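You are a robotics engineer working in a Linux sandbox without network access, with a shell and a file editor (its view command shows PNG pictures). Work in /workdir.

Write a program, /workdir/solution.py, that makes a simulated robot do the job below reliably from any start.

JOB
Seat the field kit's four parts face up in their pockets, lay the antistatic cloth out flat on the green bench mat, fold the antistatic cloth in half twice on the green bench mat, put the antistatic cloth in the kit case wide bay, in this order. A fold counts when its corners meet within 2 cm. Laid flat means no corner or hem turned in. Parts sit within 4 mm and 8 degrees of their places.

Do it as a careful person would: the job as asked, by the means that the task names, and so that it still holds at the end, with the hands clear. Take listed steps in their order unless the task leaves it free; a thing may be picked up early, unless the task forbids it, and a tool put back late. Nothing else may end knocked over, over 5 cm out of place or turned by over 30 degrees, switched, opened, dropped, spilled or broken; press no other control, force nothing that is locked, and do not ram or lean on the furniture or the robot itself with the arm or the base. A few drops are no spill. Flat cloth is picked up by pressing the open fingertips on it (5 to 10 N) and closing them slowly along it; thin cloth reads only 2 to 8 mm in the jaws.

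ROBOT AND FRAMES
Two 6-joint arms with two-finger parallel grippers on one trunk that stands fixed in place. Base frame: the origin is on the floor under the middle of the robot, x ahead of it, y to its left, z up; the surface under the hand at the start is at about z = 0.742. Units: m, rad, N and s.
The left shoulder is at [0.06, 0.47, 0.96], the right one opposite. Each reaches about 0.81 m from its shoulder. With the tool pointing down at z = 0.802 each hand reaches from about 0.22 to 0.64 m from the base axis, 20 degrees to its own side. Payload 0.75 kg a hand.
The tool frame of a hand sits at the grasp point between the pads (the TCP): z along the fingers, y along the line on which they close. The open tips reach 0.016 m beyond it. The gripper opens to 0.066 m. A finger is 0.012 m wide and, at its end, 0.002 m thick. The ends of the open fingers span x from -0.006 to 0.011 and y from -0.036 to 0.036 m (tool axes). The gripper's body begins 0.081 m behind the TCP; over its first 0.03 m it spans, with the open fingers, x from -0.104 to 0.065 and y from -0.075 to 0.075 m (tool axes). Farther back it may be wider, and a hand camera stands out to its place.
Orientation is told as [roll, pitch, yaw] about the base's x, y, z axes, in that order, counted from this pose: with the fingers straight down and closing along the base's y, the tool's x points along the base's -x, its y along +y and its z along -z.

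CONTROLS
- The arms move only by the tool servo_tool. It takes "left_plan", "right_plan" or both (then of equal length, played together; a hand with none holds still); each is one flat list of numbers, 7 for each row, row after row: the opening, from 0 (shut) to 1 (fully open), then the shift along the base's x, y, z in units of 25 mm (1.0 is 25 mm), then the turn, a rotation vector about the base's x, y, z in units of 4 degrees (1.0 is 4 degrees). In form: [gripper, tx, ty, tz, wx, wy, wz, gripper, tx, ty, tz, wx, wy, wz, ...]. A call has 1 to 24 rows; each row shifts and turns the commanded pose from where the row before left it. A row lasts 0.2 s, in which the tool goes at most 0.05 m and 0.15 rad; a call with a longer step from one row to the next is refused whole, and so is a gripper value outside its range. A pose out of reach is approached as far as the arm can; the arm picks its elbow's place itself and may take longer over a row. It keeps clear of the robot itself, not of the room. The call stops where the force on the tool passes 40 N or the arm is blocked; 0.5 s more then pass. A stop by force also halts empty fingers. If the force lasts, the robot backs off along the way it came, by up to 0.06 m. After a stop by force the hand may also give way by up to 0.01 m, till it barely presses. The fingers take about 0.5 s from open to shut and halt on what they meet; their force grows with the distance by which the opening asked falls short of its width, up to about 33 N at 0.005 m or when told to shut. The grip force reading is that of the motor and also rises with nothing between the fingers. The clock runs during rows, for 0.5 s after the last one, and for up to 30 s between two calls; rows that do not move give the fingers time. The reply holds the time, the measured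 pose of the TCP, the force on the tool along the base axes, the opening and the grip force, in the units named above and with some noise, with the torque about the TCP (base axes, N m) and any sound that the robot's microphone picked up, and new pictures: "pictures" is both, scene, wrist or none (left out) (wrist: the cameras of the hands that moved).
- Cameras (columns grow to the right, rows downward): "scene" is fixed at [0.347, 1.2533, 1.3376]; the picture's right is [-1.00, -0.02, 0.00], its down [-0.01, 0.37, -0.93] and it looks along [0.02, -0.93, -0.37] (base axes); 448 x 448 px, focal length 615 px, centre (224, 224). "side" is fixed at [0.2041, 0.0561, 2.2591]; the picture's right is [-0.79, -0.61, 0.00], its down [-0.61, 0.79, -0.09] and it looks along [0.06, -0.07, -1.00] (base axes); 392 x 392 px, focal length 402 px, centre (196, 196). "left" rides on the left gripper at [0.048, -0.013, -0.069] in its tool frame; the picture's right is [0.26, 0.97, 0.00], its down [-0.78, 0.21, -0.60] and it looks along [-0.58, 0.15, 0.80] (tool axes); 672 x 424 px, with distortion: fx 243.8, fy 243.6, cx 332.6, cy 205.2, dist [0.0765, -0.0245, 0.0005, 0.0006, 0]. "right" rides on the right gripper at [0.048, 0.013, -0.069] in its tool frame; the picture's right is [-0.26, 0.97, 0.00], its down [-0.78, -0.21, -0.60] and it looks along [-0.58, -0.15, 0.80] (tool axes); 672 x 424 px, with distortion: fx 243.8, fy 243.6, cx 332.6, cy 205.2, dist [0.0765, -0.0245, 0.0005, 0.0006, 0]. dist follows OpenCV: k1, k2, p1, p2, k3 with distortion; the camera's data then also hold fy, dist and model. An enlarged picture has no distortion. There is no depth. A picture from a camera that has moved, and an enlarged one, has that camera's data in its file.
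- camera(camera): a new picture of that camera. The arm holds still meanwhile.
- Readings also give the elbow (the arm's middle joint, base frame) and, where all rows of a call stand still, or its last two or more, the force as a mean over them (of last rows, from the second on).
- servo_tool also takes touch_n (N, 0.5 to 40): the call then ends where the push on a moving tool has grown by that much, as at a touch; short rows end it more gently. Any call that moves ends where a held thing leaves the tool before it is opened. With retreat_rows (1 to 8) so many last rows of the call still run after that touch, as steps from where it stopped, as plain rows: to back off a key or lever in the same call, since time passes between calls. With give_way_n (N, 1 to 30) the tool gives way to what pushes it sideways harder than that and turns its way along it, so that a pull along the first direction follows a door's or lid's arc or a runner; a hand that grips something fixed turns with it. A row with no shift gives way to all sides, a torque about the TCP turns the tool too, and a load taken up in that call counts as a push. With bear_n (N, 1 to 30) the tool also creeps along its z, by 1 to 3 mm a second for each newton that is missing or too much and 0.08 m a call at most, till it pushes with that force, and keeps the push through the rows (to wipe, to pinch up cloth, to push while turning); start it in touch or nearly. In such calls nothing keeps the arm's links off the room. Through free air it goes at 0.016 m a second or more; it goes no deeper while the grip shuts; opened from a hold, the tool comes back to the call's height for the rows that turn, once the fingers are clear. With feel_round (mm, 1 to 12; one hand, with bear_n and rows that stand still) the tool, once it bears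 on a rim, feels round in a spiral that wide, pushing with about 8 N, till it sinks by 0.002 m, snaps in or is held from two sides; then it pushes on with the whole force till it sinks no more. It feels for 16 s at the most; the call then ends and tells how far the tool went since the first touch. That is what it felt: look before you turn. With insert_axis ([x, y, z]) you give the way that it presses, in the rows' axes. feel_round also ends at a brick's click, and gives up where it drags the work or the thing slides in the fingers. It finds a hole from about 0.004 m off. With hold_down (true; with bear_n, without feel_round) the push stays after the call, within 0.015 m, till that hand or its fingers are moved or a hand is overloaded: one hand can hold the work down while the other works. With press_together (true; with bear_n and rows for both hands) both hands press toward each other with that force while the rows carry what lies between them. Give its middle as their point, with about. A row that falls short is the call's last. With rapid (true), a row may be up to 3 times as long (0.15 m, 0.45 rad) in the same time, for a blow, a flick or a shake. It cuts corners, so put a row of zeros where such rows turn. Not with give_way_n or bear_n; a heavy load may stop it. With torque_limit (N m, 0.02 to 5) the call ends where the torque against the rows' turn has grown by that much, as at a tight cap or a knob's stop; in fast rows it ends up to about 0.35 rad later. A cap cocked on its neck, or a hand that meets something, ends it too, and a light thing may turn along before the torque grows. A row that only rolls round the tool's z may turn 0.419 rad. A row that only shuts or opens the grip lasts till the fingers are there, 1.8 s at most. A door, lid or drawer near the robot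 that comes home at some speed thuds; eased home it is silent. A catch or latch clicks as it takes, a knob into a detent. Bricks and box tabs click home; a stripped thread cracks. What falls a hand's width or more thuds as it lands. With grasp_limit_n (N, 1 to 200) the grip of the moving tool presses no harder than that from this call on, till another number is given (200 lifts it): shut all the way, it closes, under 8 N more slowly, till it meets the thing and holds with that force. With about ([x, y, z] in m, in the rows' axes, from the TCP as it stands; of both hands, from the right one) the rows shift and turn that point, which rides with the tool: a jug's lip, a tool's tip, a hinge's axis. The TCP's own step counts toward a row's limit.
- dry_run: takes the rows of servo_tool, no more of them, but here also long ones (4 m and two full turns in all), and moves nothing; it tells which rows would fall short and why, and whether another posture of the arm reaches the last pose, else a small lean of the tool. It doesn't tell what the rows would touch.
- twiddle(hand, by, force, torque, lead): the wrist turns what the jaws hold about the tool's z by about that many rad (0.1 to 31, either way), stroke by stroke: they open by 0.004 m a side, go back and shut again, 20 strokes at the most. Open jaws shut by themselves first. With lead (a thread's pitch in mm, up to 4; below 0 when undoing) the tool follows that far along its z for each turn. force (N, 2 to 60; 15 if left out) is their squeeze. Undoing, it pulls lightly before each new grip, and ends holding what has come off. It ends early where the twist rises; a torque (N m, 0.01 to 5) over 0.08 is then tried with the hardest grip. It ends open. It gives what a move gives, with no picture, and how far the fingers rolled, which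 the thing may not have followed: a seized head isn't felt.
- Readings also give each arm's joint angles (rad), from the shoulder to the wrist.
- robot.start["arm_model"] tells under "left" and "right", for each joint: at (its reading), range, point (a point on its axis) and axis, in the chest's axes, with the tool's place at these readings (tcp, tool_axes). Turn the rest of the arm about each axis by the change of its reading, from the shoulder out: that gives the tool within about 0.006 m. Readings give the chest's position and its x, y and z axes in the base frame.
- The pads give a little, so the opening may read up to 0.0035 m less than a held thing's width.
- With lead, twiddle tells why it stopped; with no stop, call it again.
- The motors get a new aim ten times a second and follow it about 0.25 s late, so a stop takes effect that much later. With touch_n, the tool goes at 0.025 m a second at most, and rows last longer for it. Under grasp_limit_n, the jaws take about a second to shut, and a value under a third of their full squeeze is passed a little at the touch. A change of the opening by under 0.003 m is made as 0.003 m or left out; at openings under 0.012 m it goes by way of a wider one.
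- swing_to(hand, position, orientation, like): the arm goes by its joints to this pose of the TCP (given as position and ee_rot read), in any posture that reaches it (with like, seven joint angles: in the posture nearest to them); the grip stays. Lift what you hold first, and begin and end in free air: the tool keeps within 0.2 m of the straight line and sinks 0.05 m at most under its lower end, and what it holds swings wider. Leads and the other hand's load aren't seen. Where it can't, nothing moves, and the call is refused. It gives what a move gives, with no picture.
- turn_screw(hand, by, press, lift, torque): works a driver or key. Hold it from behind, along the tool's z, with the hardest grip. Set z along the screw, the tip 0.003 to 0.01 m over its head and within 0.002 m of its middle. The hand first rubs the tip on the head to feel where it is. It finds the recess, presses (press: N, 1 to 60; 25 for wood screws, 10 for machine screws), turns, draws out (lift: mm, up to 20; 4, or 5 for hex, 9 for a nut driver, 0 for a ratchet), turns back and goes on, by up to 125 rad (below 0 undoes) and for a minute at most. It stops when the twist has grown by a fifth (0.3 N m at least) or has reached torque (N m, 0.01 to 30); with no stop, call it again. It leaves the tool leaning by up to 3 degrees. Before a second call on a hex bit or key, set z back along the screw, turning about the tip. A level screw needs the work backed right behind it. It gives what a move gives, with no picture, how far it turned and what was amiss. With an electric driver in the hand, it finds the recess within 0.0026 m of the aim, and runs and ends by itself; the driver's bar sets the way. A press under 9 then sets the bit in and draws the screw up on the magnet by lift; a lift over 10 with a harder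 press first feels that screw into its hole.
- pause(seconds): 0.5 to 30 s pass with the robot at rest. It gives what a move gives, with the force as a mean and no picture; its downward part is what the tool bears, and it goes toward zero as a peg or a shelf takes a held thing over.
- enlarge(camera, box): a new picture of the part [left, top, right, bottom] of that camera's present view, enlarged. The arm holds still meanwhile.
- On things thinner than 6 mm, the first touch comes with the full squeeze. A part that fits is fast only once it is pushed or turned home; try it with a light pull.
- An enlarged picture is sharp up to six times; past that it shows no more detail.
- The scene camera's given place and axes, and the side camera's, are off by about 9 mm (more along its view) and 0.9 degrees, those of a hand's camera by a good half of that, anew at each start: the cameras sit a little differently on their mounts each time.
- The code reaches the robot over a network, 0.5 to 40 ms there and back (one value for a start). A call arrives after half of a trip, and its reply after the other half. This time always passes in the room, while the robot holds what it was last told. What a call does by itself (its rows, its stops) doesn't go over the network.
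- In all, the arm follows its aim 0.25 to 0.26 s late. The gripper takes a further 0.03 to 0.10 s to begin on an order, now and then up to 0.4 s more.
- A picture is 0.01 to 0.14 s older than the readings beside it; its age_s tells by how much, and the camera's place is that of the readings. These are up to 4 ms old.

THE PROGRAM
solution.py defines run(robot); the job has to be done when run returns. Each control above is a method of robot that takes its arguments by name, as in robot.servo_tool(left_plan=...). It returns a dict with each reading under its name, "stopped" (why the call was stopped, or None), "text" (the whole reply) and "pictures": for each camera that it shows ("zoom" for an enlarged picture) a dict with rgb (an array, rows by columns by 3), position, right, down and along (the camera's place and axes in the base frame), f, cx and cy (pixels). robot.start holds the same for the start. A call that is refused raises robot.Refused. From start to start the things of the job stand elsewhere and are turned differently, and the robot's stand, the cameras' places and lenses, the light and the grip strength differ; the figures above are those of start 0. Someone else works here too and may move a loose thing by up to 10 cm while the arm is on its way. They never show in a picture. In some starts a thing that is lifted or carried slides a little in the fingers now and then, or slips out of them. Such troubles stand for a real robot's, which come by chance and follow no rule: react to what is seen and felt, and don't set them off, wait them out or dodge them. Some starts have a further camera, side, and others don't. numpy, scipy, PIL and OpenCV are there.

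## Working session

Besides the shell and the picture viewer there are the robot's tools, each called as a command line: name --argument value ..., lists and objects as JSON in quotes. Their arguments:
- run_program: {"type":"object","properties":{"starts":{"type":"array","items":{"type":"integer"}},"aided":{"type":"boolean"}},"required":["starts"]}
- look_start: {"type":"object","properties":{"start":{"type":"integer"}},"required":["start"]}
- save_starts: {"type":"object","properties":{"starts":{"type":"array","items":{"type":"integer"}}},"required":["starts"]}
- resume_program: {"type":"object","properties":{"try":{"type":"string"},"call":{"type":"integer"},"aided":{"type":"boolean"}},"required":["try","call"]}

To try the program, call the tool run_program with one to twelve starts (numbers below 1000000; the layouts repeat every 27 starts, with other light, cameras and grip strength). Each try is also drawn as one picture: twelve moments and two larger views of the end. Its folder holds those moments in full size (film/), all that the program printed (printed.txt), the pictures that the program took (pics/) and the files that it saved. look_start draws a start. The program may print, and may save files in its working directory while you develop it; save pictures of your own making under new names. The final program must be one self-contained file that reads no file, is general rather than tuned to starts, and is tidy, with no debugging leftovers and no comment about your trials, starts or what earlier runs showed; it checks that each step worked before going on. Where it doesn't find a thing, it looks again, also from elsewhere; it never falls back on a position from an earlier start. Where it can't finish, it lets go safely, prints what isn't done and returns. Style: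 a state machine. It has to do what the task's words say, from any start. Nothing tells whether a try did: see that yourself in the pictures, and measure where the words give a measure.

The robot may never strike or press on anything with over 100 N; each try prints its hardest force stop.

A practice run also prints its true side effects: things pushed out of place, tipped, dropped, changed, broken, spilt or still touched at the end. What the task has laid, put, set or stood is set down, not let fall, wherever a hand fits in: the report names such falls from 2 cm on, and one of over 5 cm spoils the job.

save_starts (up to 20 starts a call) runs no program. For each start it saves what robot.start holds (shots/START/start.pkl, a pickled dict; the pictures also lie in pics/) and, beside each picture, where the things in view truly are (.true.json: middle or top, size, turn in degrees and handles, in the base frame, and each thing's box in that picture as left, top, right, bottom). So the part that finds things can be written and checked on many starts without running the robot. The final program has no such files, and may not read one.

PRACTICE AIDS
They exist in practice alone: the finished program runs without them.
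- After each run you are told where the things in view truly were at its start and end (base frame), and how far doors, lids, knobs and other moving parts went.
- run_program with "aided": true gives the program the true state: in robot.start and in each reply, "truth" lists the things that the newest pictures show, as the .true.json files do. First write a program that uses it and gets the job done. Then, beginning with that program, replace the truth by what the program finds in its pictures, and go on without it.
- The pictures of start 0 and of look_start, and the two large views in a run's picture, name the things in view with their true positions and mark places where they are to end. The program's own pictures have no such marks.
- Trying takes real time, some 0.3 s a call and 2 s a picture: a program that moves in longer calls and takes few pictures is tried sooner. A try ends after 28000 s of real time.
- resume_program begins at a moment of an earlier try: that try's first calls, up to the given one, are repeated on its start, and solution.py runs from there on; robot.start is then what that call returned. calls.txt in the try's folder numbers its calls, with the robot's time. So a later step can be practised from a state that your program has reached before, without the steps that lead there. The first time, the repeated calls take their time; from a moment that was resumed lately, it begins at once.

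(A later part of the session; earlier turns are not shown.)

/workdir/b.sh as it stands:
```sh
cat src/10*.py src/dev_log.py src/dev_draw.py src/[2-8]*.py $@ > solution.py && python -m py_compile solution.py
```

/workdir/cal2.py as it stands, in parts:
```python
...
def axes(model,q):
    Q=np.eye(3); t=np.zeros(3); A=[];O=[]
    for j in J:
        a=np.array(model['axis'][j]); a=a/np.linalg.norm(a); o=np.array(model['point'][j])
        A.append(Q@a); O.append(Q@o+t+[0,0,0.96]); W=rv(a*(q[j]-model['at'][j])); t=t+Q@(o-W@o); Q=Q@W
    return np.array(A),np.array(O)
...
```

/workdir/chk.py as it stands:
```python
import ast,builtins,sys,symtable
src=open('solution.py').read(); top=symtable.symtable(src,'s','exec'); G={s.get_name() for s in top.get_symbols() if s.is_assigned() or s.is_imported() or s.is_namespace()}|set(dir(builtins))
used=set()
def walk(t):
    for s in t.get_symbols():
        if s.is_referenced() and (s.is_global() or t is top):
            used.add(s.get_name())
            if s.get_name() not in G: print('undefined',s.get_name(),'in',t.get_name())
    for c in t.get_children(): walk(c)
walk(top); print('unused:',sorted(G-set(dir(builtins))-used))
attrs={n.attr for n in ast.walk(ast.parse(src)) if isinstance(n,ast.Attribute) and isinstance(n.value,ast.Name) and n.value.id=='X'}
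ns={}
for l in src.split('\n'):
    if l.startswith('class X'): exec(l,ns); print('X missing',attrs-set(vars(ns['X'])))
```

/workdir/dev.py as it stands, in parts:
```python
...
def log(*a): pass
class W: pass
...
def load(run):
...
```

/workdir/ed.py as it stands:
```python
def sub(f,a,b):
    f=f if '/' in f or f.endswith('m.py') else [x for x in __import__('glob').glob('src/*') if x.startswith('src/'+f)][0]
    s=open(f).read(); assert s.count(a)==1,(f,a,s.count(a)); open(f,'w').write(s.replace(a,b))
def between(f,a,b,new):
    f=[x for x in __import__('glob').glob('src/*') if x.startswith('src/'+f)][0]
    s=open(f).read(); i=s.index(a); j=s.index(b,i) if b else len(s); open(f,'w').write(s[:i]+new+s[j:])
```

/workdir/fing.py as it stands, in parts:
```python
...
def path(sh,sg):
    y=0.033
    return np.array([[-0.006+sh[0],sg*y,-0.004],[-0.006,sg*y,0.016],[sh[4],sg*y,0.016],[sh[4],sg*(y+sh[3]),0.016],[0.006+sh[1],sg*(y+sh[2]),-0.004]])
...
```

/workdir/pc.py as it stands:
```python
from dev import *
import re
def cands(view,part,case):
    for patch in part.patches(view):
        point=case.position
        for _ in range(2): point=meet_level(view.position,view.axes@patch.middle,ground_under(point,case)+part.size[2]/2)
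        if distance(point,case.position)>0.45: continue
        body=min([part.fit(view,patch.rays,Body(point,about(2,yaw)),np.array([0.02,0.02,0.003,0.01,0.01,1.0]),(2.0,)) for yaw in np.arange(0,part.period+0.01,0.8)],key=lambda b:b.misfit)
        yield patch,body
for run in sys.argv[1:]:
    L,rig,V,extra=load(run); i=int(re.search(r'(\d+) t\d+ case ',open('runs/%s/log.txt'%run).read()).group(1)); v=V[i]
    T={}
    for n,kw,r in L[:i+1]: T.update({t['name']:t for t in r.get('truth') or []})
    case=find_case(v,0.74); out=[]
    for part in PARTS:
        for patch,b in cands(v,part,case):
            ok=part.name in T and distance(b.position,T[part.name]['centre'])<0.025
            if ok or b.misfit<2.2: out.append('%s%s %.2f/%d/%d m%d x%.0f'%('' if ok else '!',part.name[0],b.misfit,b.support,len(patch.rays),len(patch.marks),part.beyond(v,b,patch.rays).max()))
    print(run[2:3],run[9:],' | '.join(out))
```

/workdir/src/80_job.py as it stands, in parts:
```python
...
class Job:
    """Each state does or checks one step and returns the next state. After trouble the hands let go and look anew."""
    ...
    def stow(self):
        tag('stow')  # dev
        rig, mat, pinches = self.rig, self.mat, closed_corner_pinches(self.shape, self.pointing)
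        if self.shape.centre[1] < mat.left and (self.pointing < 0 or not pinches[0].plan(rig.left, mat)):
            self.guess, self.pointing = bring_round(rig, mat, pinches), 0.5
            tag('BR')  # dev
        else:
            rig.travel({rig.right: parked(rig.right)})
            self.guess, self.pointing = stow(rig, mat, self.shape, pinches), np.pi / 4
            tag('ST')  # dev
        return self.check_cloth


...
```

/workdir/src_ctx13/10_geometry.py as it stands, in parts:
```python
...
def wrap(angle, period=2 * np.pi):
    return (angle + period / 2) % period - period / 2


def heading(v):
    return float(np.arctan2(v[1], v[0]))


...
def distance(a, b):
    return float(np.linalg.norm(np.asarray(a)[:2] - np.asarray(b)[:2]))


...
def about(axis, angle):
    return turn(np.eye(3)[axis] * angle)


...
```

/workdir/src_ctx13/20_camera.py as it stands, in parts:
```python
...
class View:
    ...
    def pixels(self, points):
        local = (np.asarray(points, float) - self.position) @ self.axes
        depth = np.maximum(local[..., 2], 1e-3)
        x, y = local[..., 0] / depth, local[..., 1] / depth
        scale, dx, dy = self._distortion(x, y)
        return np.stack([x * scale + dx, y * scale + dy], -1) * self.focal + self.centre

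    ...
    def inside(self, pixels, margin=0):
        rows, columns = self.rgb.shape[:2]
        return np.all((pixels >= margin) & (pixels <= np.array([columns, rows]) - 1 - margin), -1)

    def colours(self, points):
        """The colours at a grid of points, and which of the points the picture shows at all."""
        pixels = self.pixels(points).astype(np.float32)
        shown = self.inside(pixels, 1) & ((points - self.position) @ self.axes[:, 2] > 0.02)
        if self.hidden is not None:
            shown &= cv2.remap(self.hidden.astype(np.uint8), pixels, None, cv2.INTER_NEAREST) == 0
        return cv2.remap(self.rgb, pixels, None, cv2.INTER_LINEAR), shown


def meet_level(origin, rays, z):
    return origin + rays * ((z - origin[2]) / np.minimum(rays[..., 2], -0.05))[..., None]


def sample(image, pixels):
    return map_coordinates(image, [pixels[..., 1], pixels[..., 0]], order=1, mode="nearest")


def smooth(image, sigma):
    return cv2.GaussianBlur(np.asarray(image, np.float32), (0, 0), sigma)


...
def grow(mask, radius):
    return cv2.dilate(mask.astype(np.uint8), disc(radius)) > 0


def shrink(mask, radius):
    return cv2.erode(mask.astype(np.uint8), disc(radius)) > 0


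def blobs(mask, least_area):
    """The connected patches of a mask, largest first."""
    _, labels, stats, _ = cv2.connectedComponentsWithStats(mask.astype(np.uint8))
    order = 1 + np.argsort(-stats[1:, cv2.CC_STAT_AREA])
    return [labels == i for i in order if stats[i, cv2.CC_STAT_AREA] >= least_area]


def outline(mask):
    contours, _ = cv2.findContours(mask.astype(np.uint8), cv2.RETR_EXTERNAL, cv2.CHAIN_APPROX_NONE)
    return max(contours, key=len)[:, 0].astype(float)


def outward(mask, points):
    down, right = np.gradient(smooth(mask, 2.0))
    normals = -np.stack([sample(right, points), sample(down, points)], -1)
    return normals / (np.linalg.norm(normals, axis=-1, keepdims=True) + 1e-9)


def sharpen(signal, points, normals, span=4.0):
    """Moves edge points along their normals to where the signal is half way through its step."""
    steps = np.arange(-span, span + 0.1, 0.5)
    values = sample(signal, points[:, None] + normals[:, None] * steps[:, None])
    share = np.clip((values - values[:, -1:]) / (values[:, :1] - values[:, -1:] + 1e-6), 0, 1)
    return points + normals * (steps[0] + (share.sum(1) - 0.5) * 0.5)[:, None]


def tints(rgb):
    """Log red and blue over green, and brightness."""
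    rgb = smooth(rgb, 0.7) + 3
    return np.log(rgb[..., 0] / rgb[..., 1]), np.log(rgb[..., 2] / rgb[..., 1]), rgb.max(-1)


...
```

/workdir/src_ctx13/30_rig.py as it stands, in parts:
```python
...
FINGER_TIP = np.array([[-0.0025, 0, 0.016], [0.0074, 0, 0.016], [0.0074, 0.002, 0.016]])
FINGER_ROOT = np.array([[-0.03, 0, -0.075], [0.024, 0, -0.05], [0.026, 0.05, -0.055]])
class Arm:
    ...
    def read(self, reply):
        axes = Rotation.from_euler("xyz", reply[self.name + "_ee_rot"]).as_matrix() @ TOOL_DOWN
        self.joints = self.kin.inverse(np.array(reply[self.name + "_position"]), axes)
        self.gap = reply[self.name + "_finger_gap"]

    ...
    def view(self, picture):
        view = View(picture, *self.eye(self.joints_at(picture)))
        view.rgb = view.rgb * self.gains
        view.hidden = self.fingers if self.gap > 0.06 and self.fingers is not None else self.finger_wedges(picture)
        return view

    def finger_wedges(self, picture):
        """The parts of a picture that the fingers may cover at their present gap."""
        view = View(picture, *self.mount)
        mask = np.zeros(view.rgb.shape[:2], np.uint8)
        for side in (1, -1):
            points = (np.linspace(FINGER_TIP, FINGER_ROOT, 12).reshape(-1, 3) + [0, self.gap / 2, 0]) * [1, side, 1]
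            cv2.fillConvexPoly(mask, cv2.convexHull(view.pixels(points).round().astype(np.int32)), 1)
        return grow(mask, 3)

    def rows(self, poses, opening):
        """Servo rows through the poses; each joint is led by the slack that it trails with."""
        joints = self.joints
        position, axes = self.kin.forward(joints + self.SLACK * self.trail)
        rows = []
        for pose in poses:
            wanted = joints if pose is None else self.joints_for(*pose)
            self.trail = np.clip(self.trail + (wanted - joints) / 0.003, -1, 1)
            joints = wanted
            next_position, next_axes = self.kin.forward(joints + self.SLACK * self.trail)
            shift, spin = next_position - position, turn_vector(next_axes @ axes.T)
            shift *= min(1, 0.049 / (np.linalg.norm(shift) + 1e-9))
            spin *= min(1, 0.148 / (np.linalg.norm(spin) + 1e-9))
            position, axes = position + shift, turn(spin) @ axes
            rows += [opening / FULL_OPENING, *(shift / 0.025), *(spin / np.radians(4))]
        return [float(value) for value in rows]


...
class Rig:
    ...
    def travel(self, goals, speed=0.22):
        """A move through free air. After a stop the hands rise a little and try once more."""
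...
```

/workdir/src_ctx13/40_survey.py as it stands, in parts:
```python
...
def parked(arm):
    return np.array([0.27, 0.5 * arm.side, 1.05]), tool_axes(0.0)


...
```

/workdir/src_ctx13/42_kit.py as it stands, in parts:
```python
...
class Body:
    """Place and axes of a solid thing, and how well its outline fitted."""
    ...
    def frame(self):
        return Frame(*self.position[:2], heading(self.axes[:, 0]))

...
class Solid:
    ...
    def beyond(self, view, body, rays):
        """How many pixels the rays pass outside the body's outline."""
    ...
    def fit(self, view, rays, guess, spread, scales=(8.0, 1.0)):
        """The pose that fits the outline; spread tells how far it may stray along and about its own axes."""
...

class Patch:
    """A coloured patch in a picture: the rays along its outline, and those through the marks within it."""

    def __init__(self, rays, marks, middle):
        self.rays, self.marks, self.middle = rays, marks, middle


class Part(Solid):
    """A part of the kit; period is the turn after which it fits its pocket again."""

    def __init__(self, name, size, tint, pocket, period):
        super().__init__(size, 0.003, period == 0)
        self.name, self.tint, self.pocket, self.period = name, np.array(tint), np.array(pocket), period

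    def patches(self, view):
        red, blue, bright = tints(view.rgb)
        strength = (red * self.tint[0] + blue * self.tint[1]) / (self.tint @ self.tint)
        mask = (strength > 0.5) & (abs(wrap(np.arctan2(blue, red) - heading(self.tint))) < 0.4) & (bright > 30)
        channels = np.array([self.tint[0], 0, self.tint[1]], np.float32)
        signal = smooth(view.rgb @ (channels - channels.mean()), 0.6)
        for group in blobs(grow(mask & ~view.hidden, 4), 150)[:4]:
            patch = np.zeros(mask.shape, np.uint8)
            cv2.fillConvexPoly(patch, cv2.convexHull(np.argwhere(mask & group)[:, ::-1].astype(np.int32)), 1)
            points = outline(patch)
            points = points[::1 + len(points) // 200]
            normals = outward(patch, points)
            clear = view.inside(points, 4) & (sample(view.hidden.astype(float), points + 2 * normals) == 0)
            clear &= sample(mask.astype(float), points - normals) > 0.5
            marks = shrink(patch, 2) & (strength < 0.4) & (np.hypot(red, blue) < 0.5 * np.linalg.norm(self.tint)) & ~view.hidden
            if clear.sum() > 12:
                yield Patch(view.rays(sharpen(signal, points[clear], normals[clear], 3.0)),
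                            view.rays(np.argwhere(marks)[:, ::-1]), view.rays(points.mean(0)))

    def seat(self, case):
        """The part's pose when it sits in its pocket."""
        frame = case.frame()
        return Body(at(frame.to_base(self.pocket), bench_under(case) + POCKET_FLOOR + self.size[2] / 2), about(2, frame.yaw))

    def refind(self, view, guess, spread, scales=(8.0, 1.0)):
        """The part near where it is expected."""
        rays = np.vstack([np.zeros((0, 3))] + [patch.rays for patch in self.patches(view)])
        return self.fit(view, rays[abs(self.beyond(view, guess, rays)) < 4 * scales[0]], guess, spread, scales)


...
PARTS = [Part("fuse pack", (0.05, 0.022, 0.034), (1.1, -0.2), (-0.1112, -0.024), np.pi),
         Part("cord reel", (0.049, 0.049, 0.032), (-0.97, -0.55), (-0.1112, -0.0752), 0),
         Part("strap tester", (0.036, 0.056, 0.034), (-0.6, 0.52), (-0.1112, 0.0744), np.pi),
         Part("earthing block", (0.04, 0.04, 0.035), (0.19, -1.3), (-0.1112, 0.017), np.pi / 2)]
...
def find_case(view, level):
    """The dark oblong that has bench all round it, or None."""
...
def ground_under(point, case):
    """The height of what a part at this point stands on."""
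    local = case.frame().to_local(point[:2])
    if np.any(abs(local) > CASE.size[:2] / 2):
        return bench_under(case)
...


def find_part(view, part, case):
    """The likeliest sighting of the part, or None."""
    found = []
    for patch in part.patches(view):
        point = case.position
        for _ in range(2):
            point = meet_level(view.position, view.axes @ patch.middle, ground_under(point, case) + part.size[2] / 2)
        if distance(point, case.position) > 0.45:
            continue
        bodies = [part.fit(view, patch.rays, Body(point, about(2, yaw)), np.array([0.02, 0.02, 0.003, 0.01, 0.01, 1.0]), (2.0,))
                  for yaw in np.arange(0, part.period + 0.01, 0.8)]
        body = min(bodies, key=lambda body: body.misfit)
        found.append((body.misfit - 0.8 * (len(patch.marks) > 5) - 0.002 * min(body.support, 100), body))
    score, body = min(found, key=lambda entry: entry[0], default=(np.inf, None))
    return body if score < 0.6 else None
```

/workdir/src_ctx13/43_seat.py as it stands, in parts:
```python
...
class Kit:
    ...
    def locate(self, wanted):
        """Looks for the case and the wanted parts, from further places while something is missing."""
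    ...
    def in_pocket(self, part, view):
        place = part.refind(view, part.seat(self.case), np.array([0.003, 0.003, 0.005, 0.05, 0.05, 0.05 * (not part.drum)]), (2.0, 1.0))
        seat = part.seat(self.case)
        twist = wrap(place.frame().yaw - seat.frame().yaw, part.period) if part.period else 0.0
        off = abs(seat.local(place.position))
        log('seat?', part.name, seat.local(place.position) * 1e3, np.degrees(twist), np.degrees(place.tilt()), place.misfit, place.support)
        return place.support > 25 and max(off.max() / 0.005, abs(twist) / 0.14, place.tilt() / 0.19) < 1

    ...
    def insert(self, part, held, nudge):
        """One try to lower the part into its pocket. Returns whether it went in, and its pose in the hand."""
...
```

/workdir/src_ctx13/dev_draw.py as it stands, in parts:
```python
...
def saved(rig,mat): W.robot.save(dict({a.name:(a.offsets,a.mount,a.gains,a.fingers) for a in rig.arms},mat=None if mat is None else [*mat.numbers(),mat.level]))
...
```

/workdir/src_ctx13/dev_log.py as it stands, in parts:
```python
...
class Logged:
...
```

```bash
cd /workdir && cat >> pc.py <<'E'
E
python - <<'E'
s=open('/workdir/pc.py').read()
s=s.replace("for run in sys.argv[1:]:","""def area(view,pts):
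    m=np.zeros(view.hidden.shape,np.uint8); cv2.fillConvexPoly(m,cv2.convexHull((view.pixels(pts)*16).round().astype(np.int32)),1,shift=4); return m>0
def like(view,part,b):
    red,blue,bright=tints(view.rgb); strength=(red*part.tint[0]+blue*part.tint[1])/(part.tint@part.tint)
    col=(strength>0.3)&(abs(wrap(np.arctan2(blue,red)-heading(part.tint)))<0.5); pale=(np.hypot(red,blue)<0.2)&(bright>80)
    P=b.position+part.points@b.axes.T; whole=area(view,P); top=area(view,P[part.points[:,2]>part.size[2]/2-1e-4])&~view.hidden
    w=shrink(whole,1)&~view.hidden
    return (grow(pale,1)|col)[w].mean(),pale[top].mean() if top.any() else -1,top.sum()
for run in sys.argv[1:]:""")
s=s.replace("if ok or b.misfit<2.2: out.append('%s%s %.2f/%d/%d m%d x%.0f'%('' if ok else '!',part.name[0],b.misfit,b.support,len(patch.rays),len(patch.marks),part.beyond(v,b,patch.rays).max()))",
"if ok or part.beyond(v,b,patch.rays).max()<6: out.append('%s%s %.1f/%d F%.2f m%.2f/%d'%('' if ok else '!',part.name[0],b.misfit,b.support,*like(v,part,b)))")
open('/workdir/pc.py','w').write(s)
E
python pc.py $(grep -l " case " runs/05[01]*/log.txt | cut -d/ -f2)
```

```text
0 16 f 0.6/65 F1.00 m0.60/470 | !f 0.4/33 F1.00 m0.00/22 | c 0.3/41 F1.00 m0.00/199 | s 0.4/72 F0.97 m0.56/587 | e 0.2/107 F1.00 m0.07/839 | !e 1.1/21 F0.45 m0.00/137
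0 20 f 0.5/95 F0.99 m0.59/478 | c 0.1/41 F0.96 m0.11/241 | s 0.3/118 F0.98 m0.37/1090 | e 0.4/115 F1.00 m0.07/857
0 26 f 0.3/52 F1.00 m0.77/453 | c 0.6/91 F1.00 m0.15/870 | s 0.5/95 F0.97 m0.40/885 | e 0.3/65 F0.58 m0.16/731 | !e 0.9/19 F0.84 m0.00/88
0 3 f 0.4/58 F1.00 m0.63/360 | s 0.3/120 F0.98 m0.35/1041 | e 0.4/115 F1.00 m0.08/747 | !e 0.2/19 F1.00 m0.00/10
0 5 f 0.6/35 F0.91 m0.58/283 | c 0.5/113 F0.97 m0.08/1023 | s 0.4/116 F0.98 m0.39/1179 | e 0.3/87 F1.00 m0.11/649 | !e 0.6/31 F0.99 m0.00/38
0 7 f 0.4/87 F0.99 m0.60/461 | !f 0.8/30 F1.00 m0.00/150 | c 0.2/73 F0.97 m0.12/797 | s 0.3/111 F0.98 m0.36/1085 | e 0.3/62 F0.99 m0.08/573 | !e 1.4/22 F0.85 m0.00/194
1 1 f 0.5/52 F1.00 m0.61/304 | c 0.2/40 F0.98 m0.16/222 | s 0.3/129 F0.98 m0.37/1075 | e 0.3/106 F1.00 m0.08/814 | !e 1.0/22 F0.78 m0.00/319 | !e 1.2/18 F0.19 m0.00/279
1 10 !f 0.9/21 F0.98 m0.00/132 | f 0.8/33 F0.95 m0.79/262 | c 0.2/58 F1.00 m0.07/533 | s 0.6/90 F0.98 m0.42/1011 | e 0.5/55 F0.60 m0.11/636 | !e 0.9/33 F0.77 m0.00/263
1 13 f 0.4/94 F1.00 m0.60/517 | !f 0.6/44 F1.00 m0.00/107 | c 0.2/66 F0.97 m0.14/677 | s 0.4/97 F0.98 m0.40/911 | e 0.2/104 F1.00 m0.09/678 | !e 1.5/17 F0.97 m0.00/64
1 17 f 0.5/69 F0.97 m0.47/477 | c 0.4/79 F0.98 m0.11/900 | s 0.8/80 F0.98 m0.39/998 | !s 0.9/22 F0.62 m0.30/984 | e 0.4/57 F0.94 m0.04/462 | !e 1.4/22 F0.73 m0.00/266 | !e 1.6/8 F0.24 m0.00/104
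1 2 f 0.4/63 F1.00 m0.62/410 | c 0.2/93 F0.98 m0.10/1077 | s 0.4/121 F0.98 m0.36/1098 | e 0.3/106 F1.00 m0.07/759
1 4 f 0.3/71 F1.00 m0.62/373 | c 0.4/110 F0.98 m0.09/980 | s 0.3/111 F0.98 m0.40/1051 | e 0.2/60 F1.00 m0.07/380 | !e 0.2/17 F1.00 m0.00/1
1 6 f 0.3/86 F0.98 m0.61/457 | !f 0.3/29 F1.00 m0.00/20 | c 0.2/15 F1.00 m-1.00/0 | s 0.2/115 F0.98 m0.38/1052 | e 0.2/74 F0.98 m0.09/619
1 8 f 0.7/46 F0.96 m0.60/347 | c 0.2/50 F1.00 m0.00/371 | s 0.2/117 F0.98 m0.37/1042 | e 0.3/110 F1.00 m0.06/765 | !e 0.9/22 F0.77 m0.00/269 | !e 0.7/23 F0.20 m0.00/290
```

```bash
cd /workdir && cat > /tmp/e1.py <<'E'
import sys; sys.path.insert(0,'/workdir')
from ed import *
between('42','class Patch:','class Part(','')
between('42','    def patches(self, view):','    def seat(self, case):','''    def patches(self, view):
        """For each patch of the part's colour, the rays along its outline and the one through its middle."""
        red, blue, bright = tints(view.rgb)
        strength = (red * self.tint[0] + blue * self.tint[1]) / (self.tint @ self.tint)
        mask = (strength > 0.5) & (abs(wrap(np.arctan2(blue, red) - heading(self.tint))) < 0.4) & (bright > 30)
        channels = np.array([self.tint[0], 0, self.tint[1]], np.float32)
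        signal = smooth(view.rgb @ (channels - channels.mean()), 0.6)
        for group in blobs(grow(mask & ~view.hidden, 4), 150)[:5]:
            patch = view.hull(np.argwhere(mask & group)[:, ::-1])
            points = outline(patch)
            points = points[::1 + len(points) // 200]
            normals = outward(patch, points)
            clear = view.inside(points, 4) & (sample(view.hidden.astype(float), points + 2 * normals) == 0)
            clear &= sample(mask.astype(float), points - normals) > 0.5
            if clear.sum() > 12:
                yield view.rays(sharpen(signal, points[clear], normals[clear], 3.0)), view.rays(points.mean(0))

    def shows_face(self, view, body):
        """Whether a label or bare metal is seen on what should be the part's face."""
        face = body.position + self.points[self.points[:, 2] > self.size[2] / 2 - 1e-4] @ body.axes.T
        red, blue, bright = tints(view.rgb)
        pale = ((np.hypot(red, blue) < 0.2) & (bright > 65))[view.hull(view.pixels(face)) & ~view.hidden]
        return len(pale) > 150 and pale.mean() > 0.02

''')
sub('42','[patch.rays for patch in self.patches(view)]','[rays for rays, _ in self.patches(view)]')
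between('42','def find_part(',None,'''def find_part(view, part, case):
    """The likeliest sighting of the part standing face up, or None."""
    found = []
    for rays, middle in part.patches(view):
        point = case.position
        for _ in range(2):
            point = meet_level(view.position, view.axes @ middle, ground_under(point, case) + part.size[2] / 2)
        if distance(point, case.position) > 0.45:
            continue
        bodies = [part.fit(view, rays, Body(point, about(2, yaw)), np.array([0.02, 0.02, 0.003, 0.01, 0.01, 1.0]), (2.0,))
                  for yaw in np.arange(0, part.period + 0.01, 0.8)]
        body = min(bodies, key=lambda body: body.misfit)
        if body.misfit < 1.3 and body.support > 25 and part.beyond(view, body, rays).max() < 8 and part.shows_face(view, body):
            found.append(body)
    return max(found, key=lambda body: body.support, default=None)
''')
sub('20','''    def colours(self, points):''','''    def hull(self, pixels):
        """A mask of the convex area that these pixels span."""
        mask = np.zeros(self.rgb.shape[:2], np.uint8)
        return cv2.fillConvexPoly(mask, cv2.convexHull(np.round(pixels).astype(np.int32)), 1) > 0

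    def colours(self, points):''')
between('30','''        mask = np.zeros(view.rgb.shape[:2], np.uint8)''','''    def rows(self''','''        finger = np.linspace(FINGER_TIP, FINGER_ROOT, 12).reshape(-1, 3) + [0, self.gap / 2, 0]
        return grow(view.hull(view.pixels(finger)) | view.hull(view.pixels(finger * [1, -1, 1])), 3)

''')
sub('43','max(off.max() / 0.005,','max(off.max() / 0.009,')
sub('80','''            rig.travel({rig.right: parked(rig.right)})
''','''            self.kit.locate([])
            mat.case = self.kit.case.frame()
''')
E
python /tmp/e1.py && cat > j1m.py <<'E'
class DevJob(Job):
    MOST_VISITS=dict(Job.MOST_VISITS,spread=22,fold_once=3,fold_again=3,stow=4)
def run(robot):
    import traceback
    W.robot=robot=Logged(robot); W.hist=[]; W.mat=None; job=DevJob(robot)
    try: job.run()
    except Exception as e: log(traceback.format_exc()); W.hist.append('EXC '+repr(e)[:90])
    print(round(robot.t),*W.hist); saved(job.rig,W.mat)
E
sh b.sh j1m.py && python chk.py && cat > t.py <<'E'
from dev import *
import re
for run in sys.argv[1:]:
    L,rig,V,extra=load(run); i=int(re.search(r'(\d+) t\d+ case ',open('runs/%s/log.txt'%run).read()).group(1)); v=V[i]
    T={}
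    for n,kw,r in L[:i+1]: T.update({t['name']:t for t in r.get('truth') or []})
    case=find_case(v,0.74); out=[]
    for part in PARTS:
        b=find_part(v,part,case); out.append('-' if b is None else '%.0f'%(1e3*distance(b.position,T[part.name]['centre'])))
    print(run[9:],*out,end=' | ')
E
python t.py $(grep -l " case " runs/05[01]*/log.txt | cut -d/ -f2)
```

```text
undefined resumed in run
unused: ['glance', 'guarded', 'peek', 'run']
X missing set()
16 7 - 2 6 | 20 3 4 4 2 | 26 13 14 11 12 | 3 20 - 17 16 | 5 6 7 10 7 | 7 5 0 3 5 | 1 8 3 5 6 | 10 13 9 15 13 | 13 4 2 3 5 | 17 9 8 10 11 | 2 3 4 4 3 | 4 3 1 1 4 | 6 4 - 3 4 | 8 6 - 4 5 | 
```

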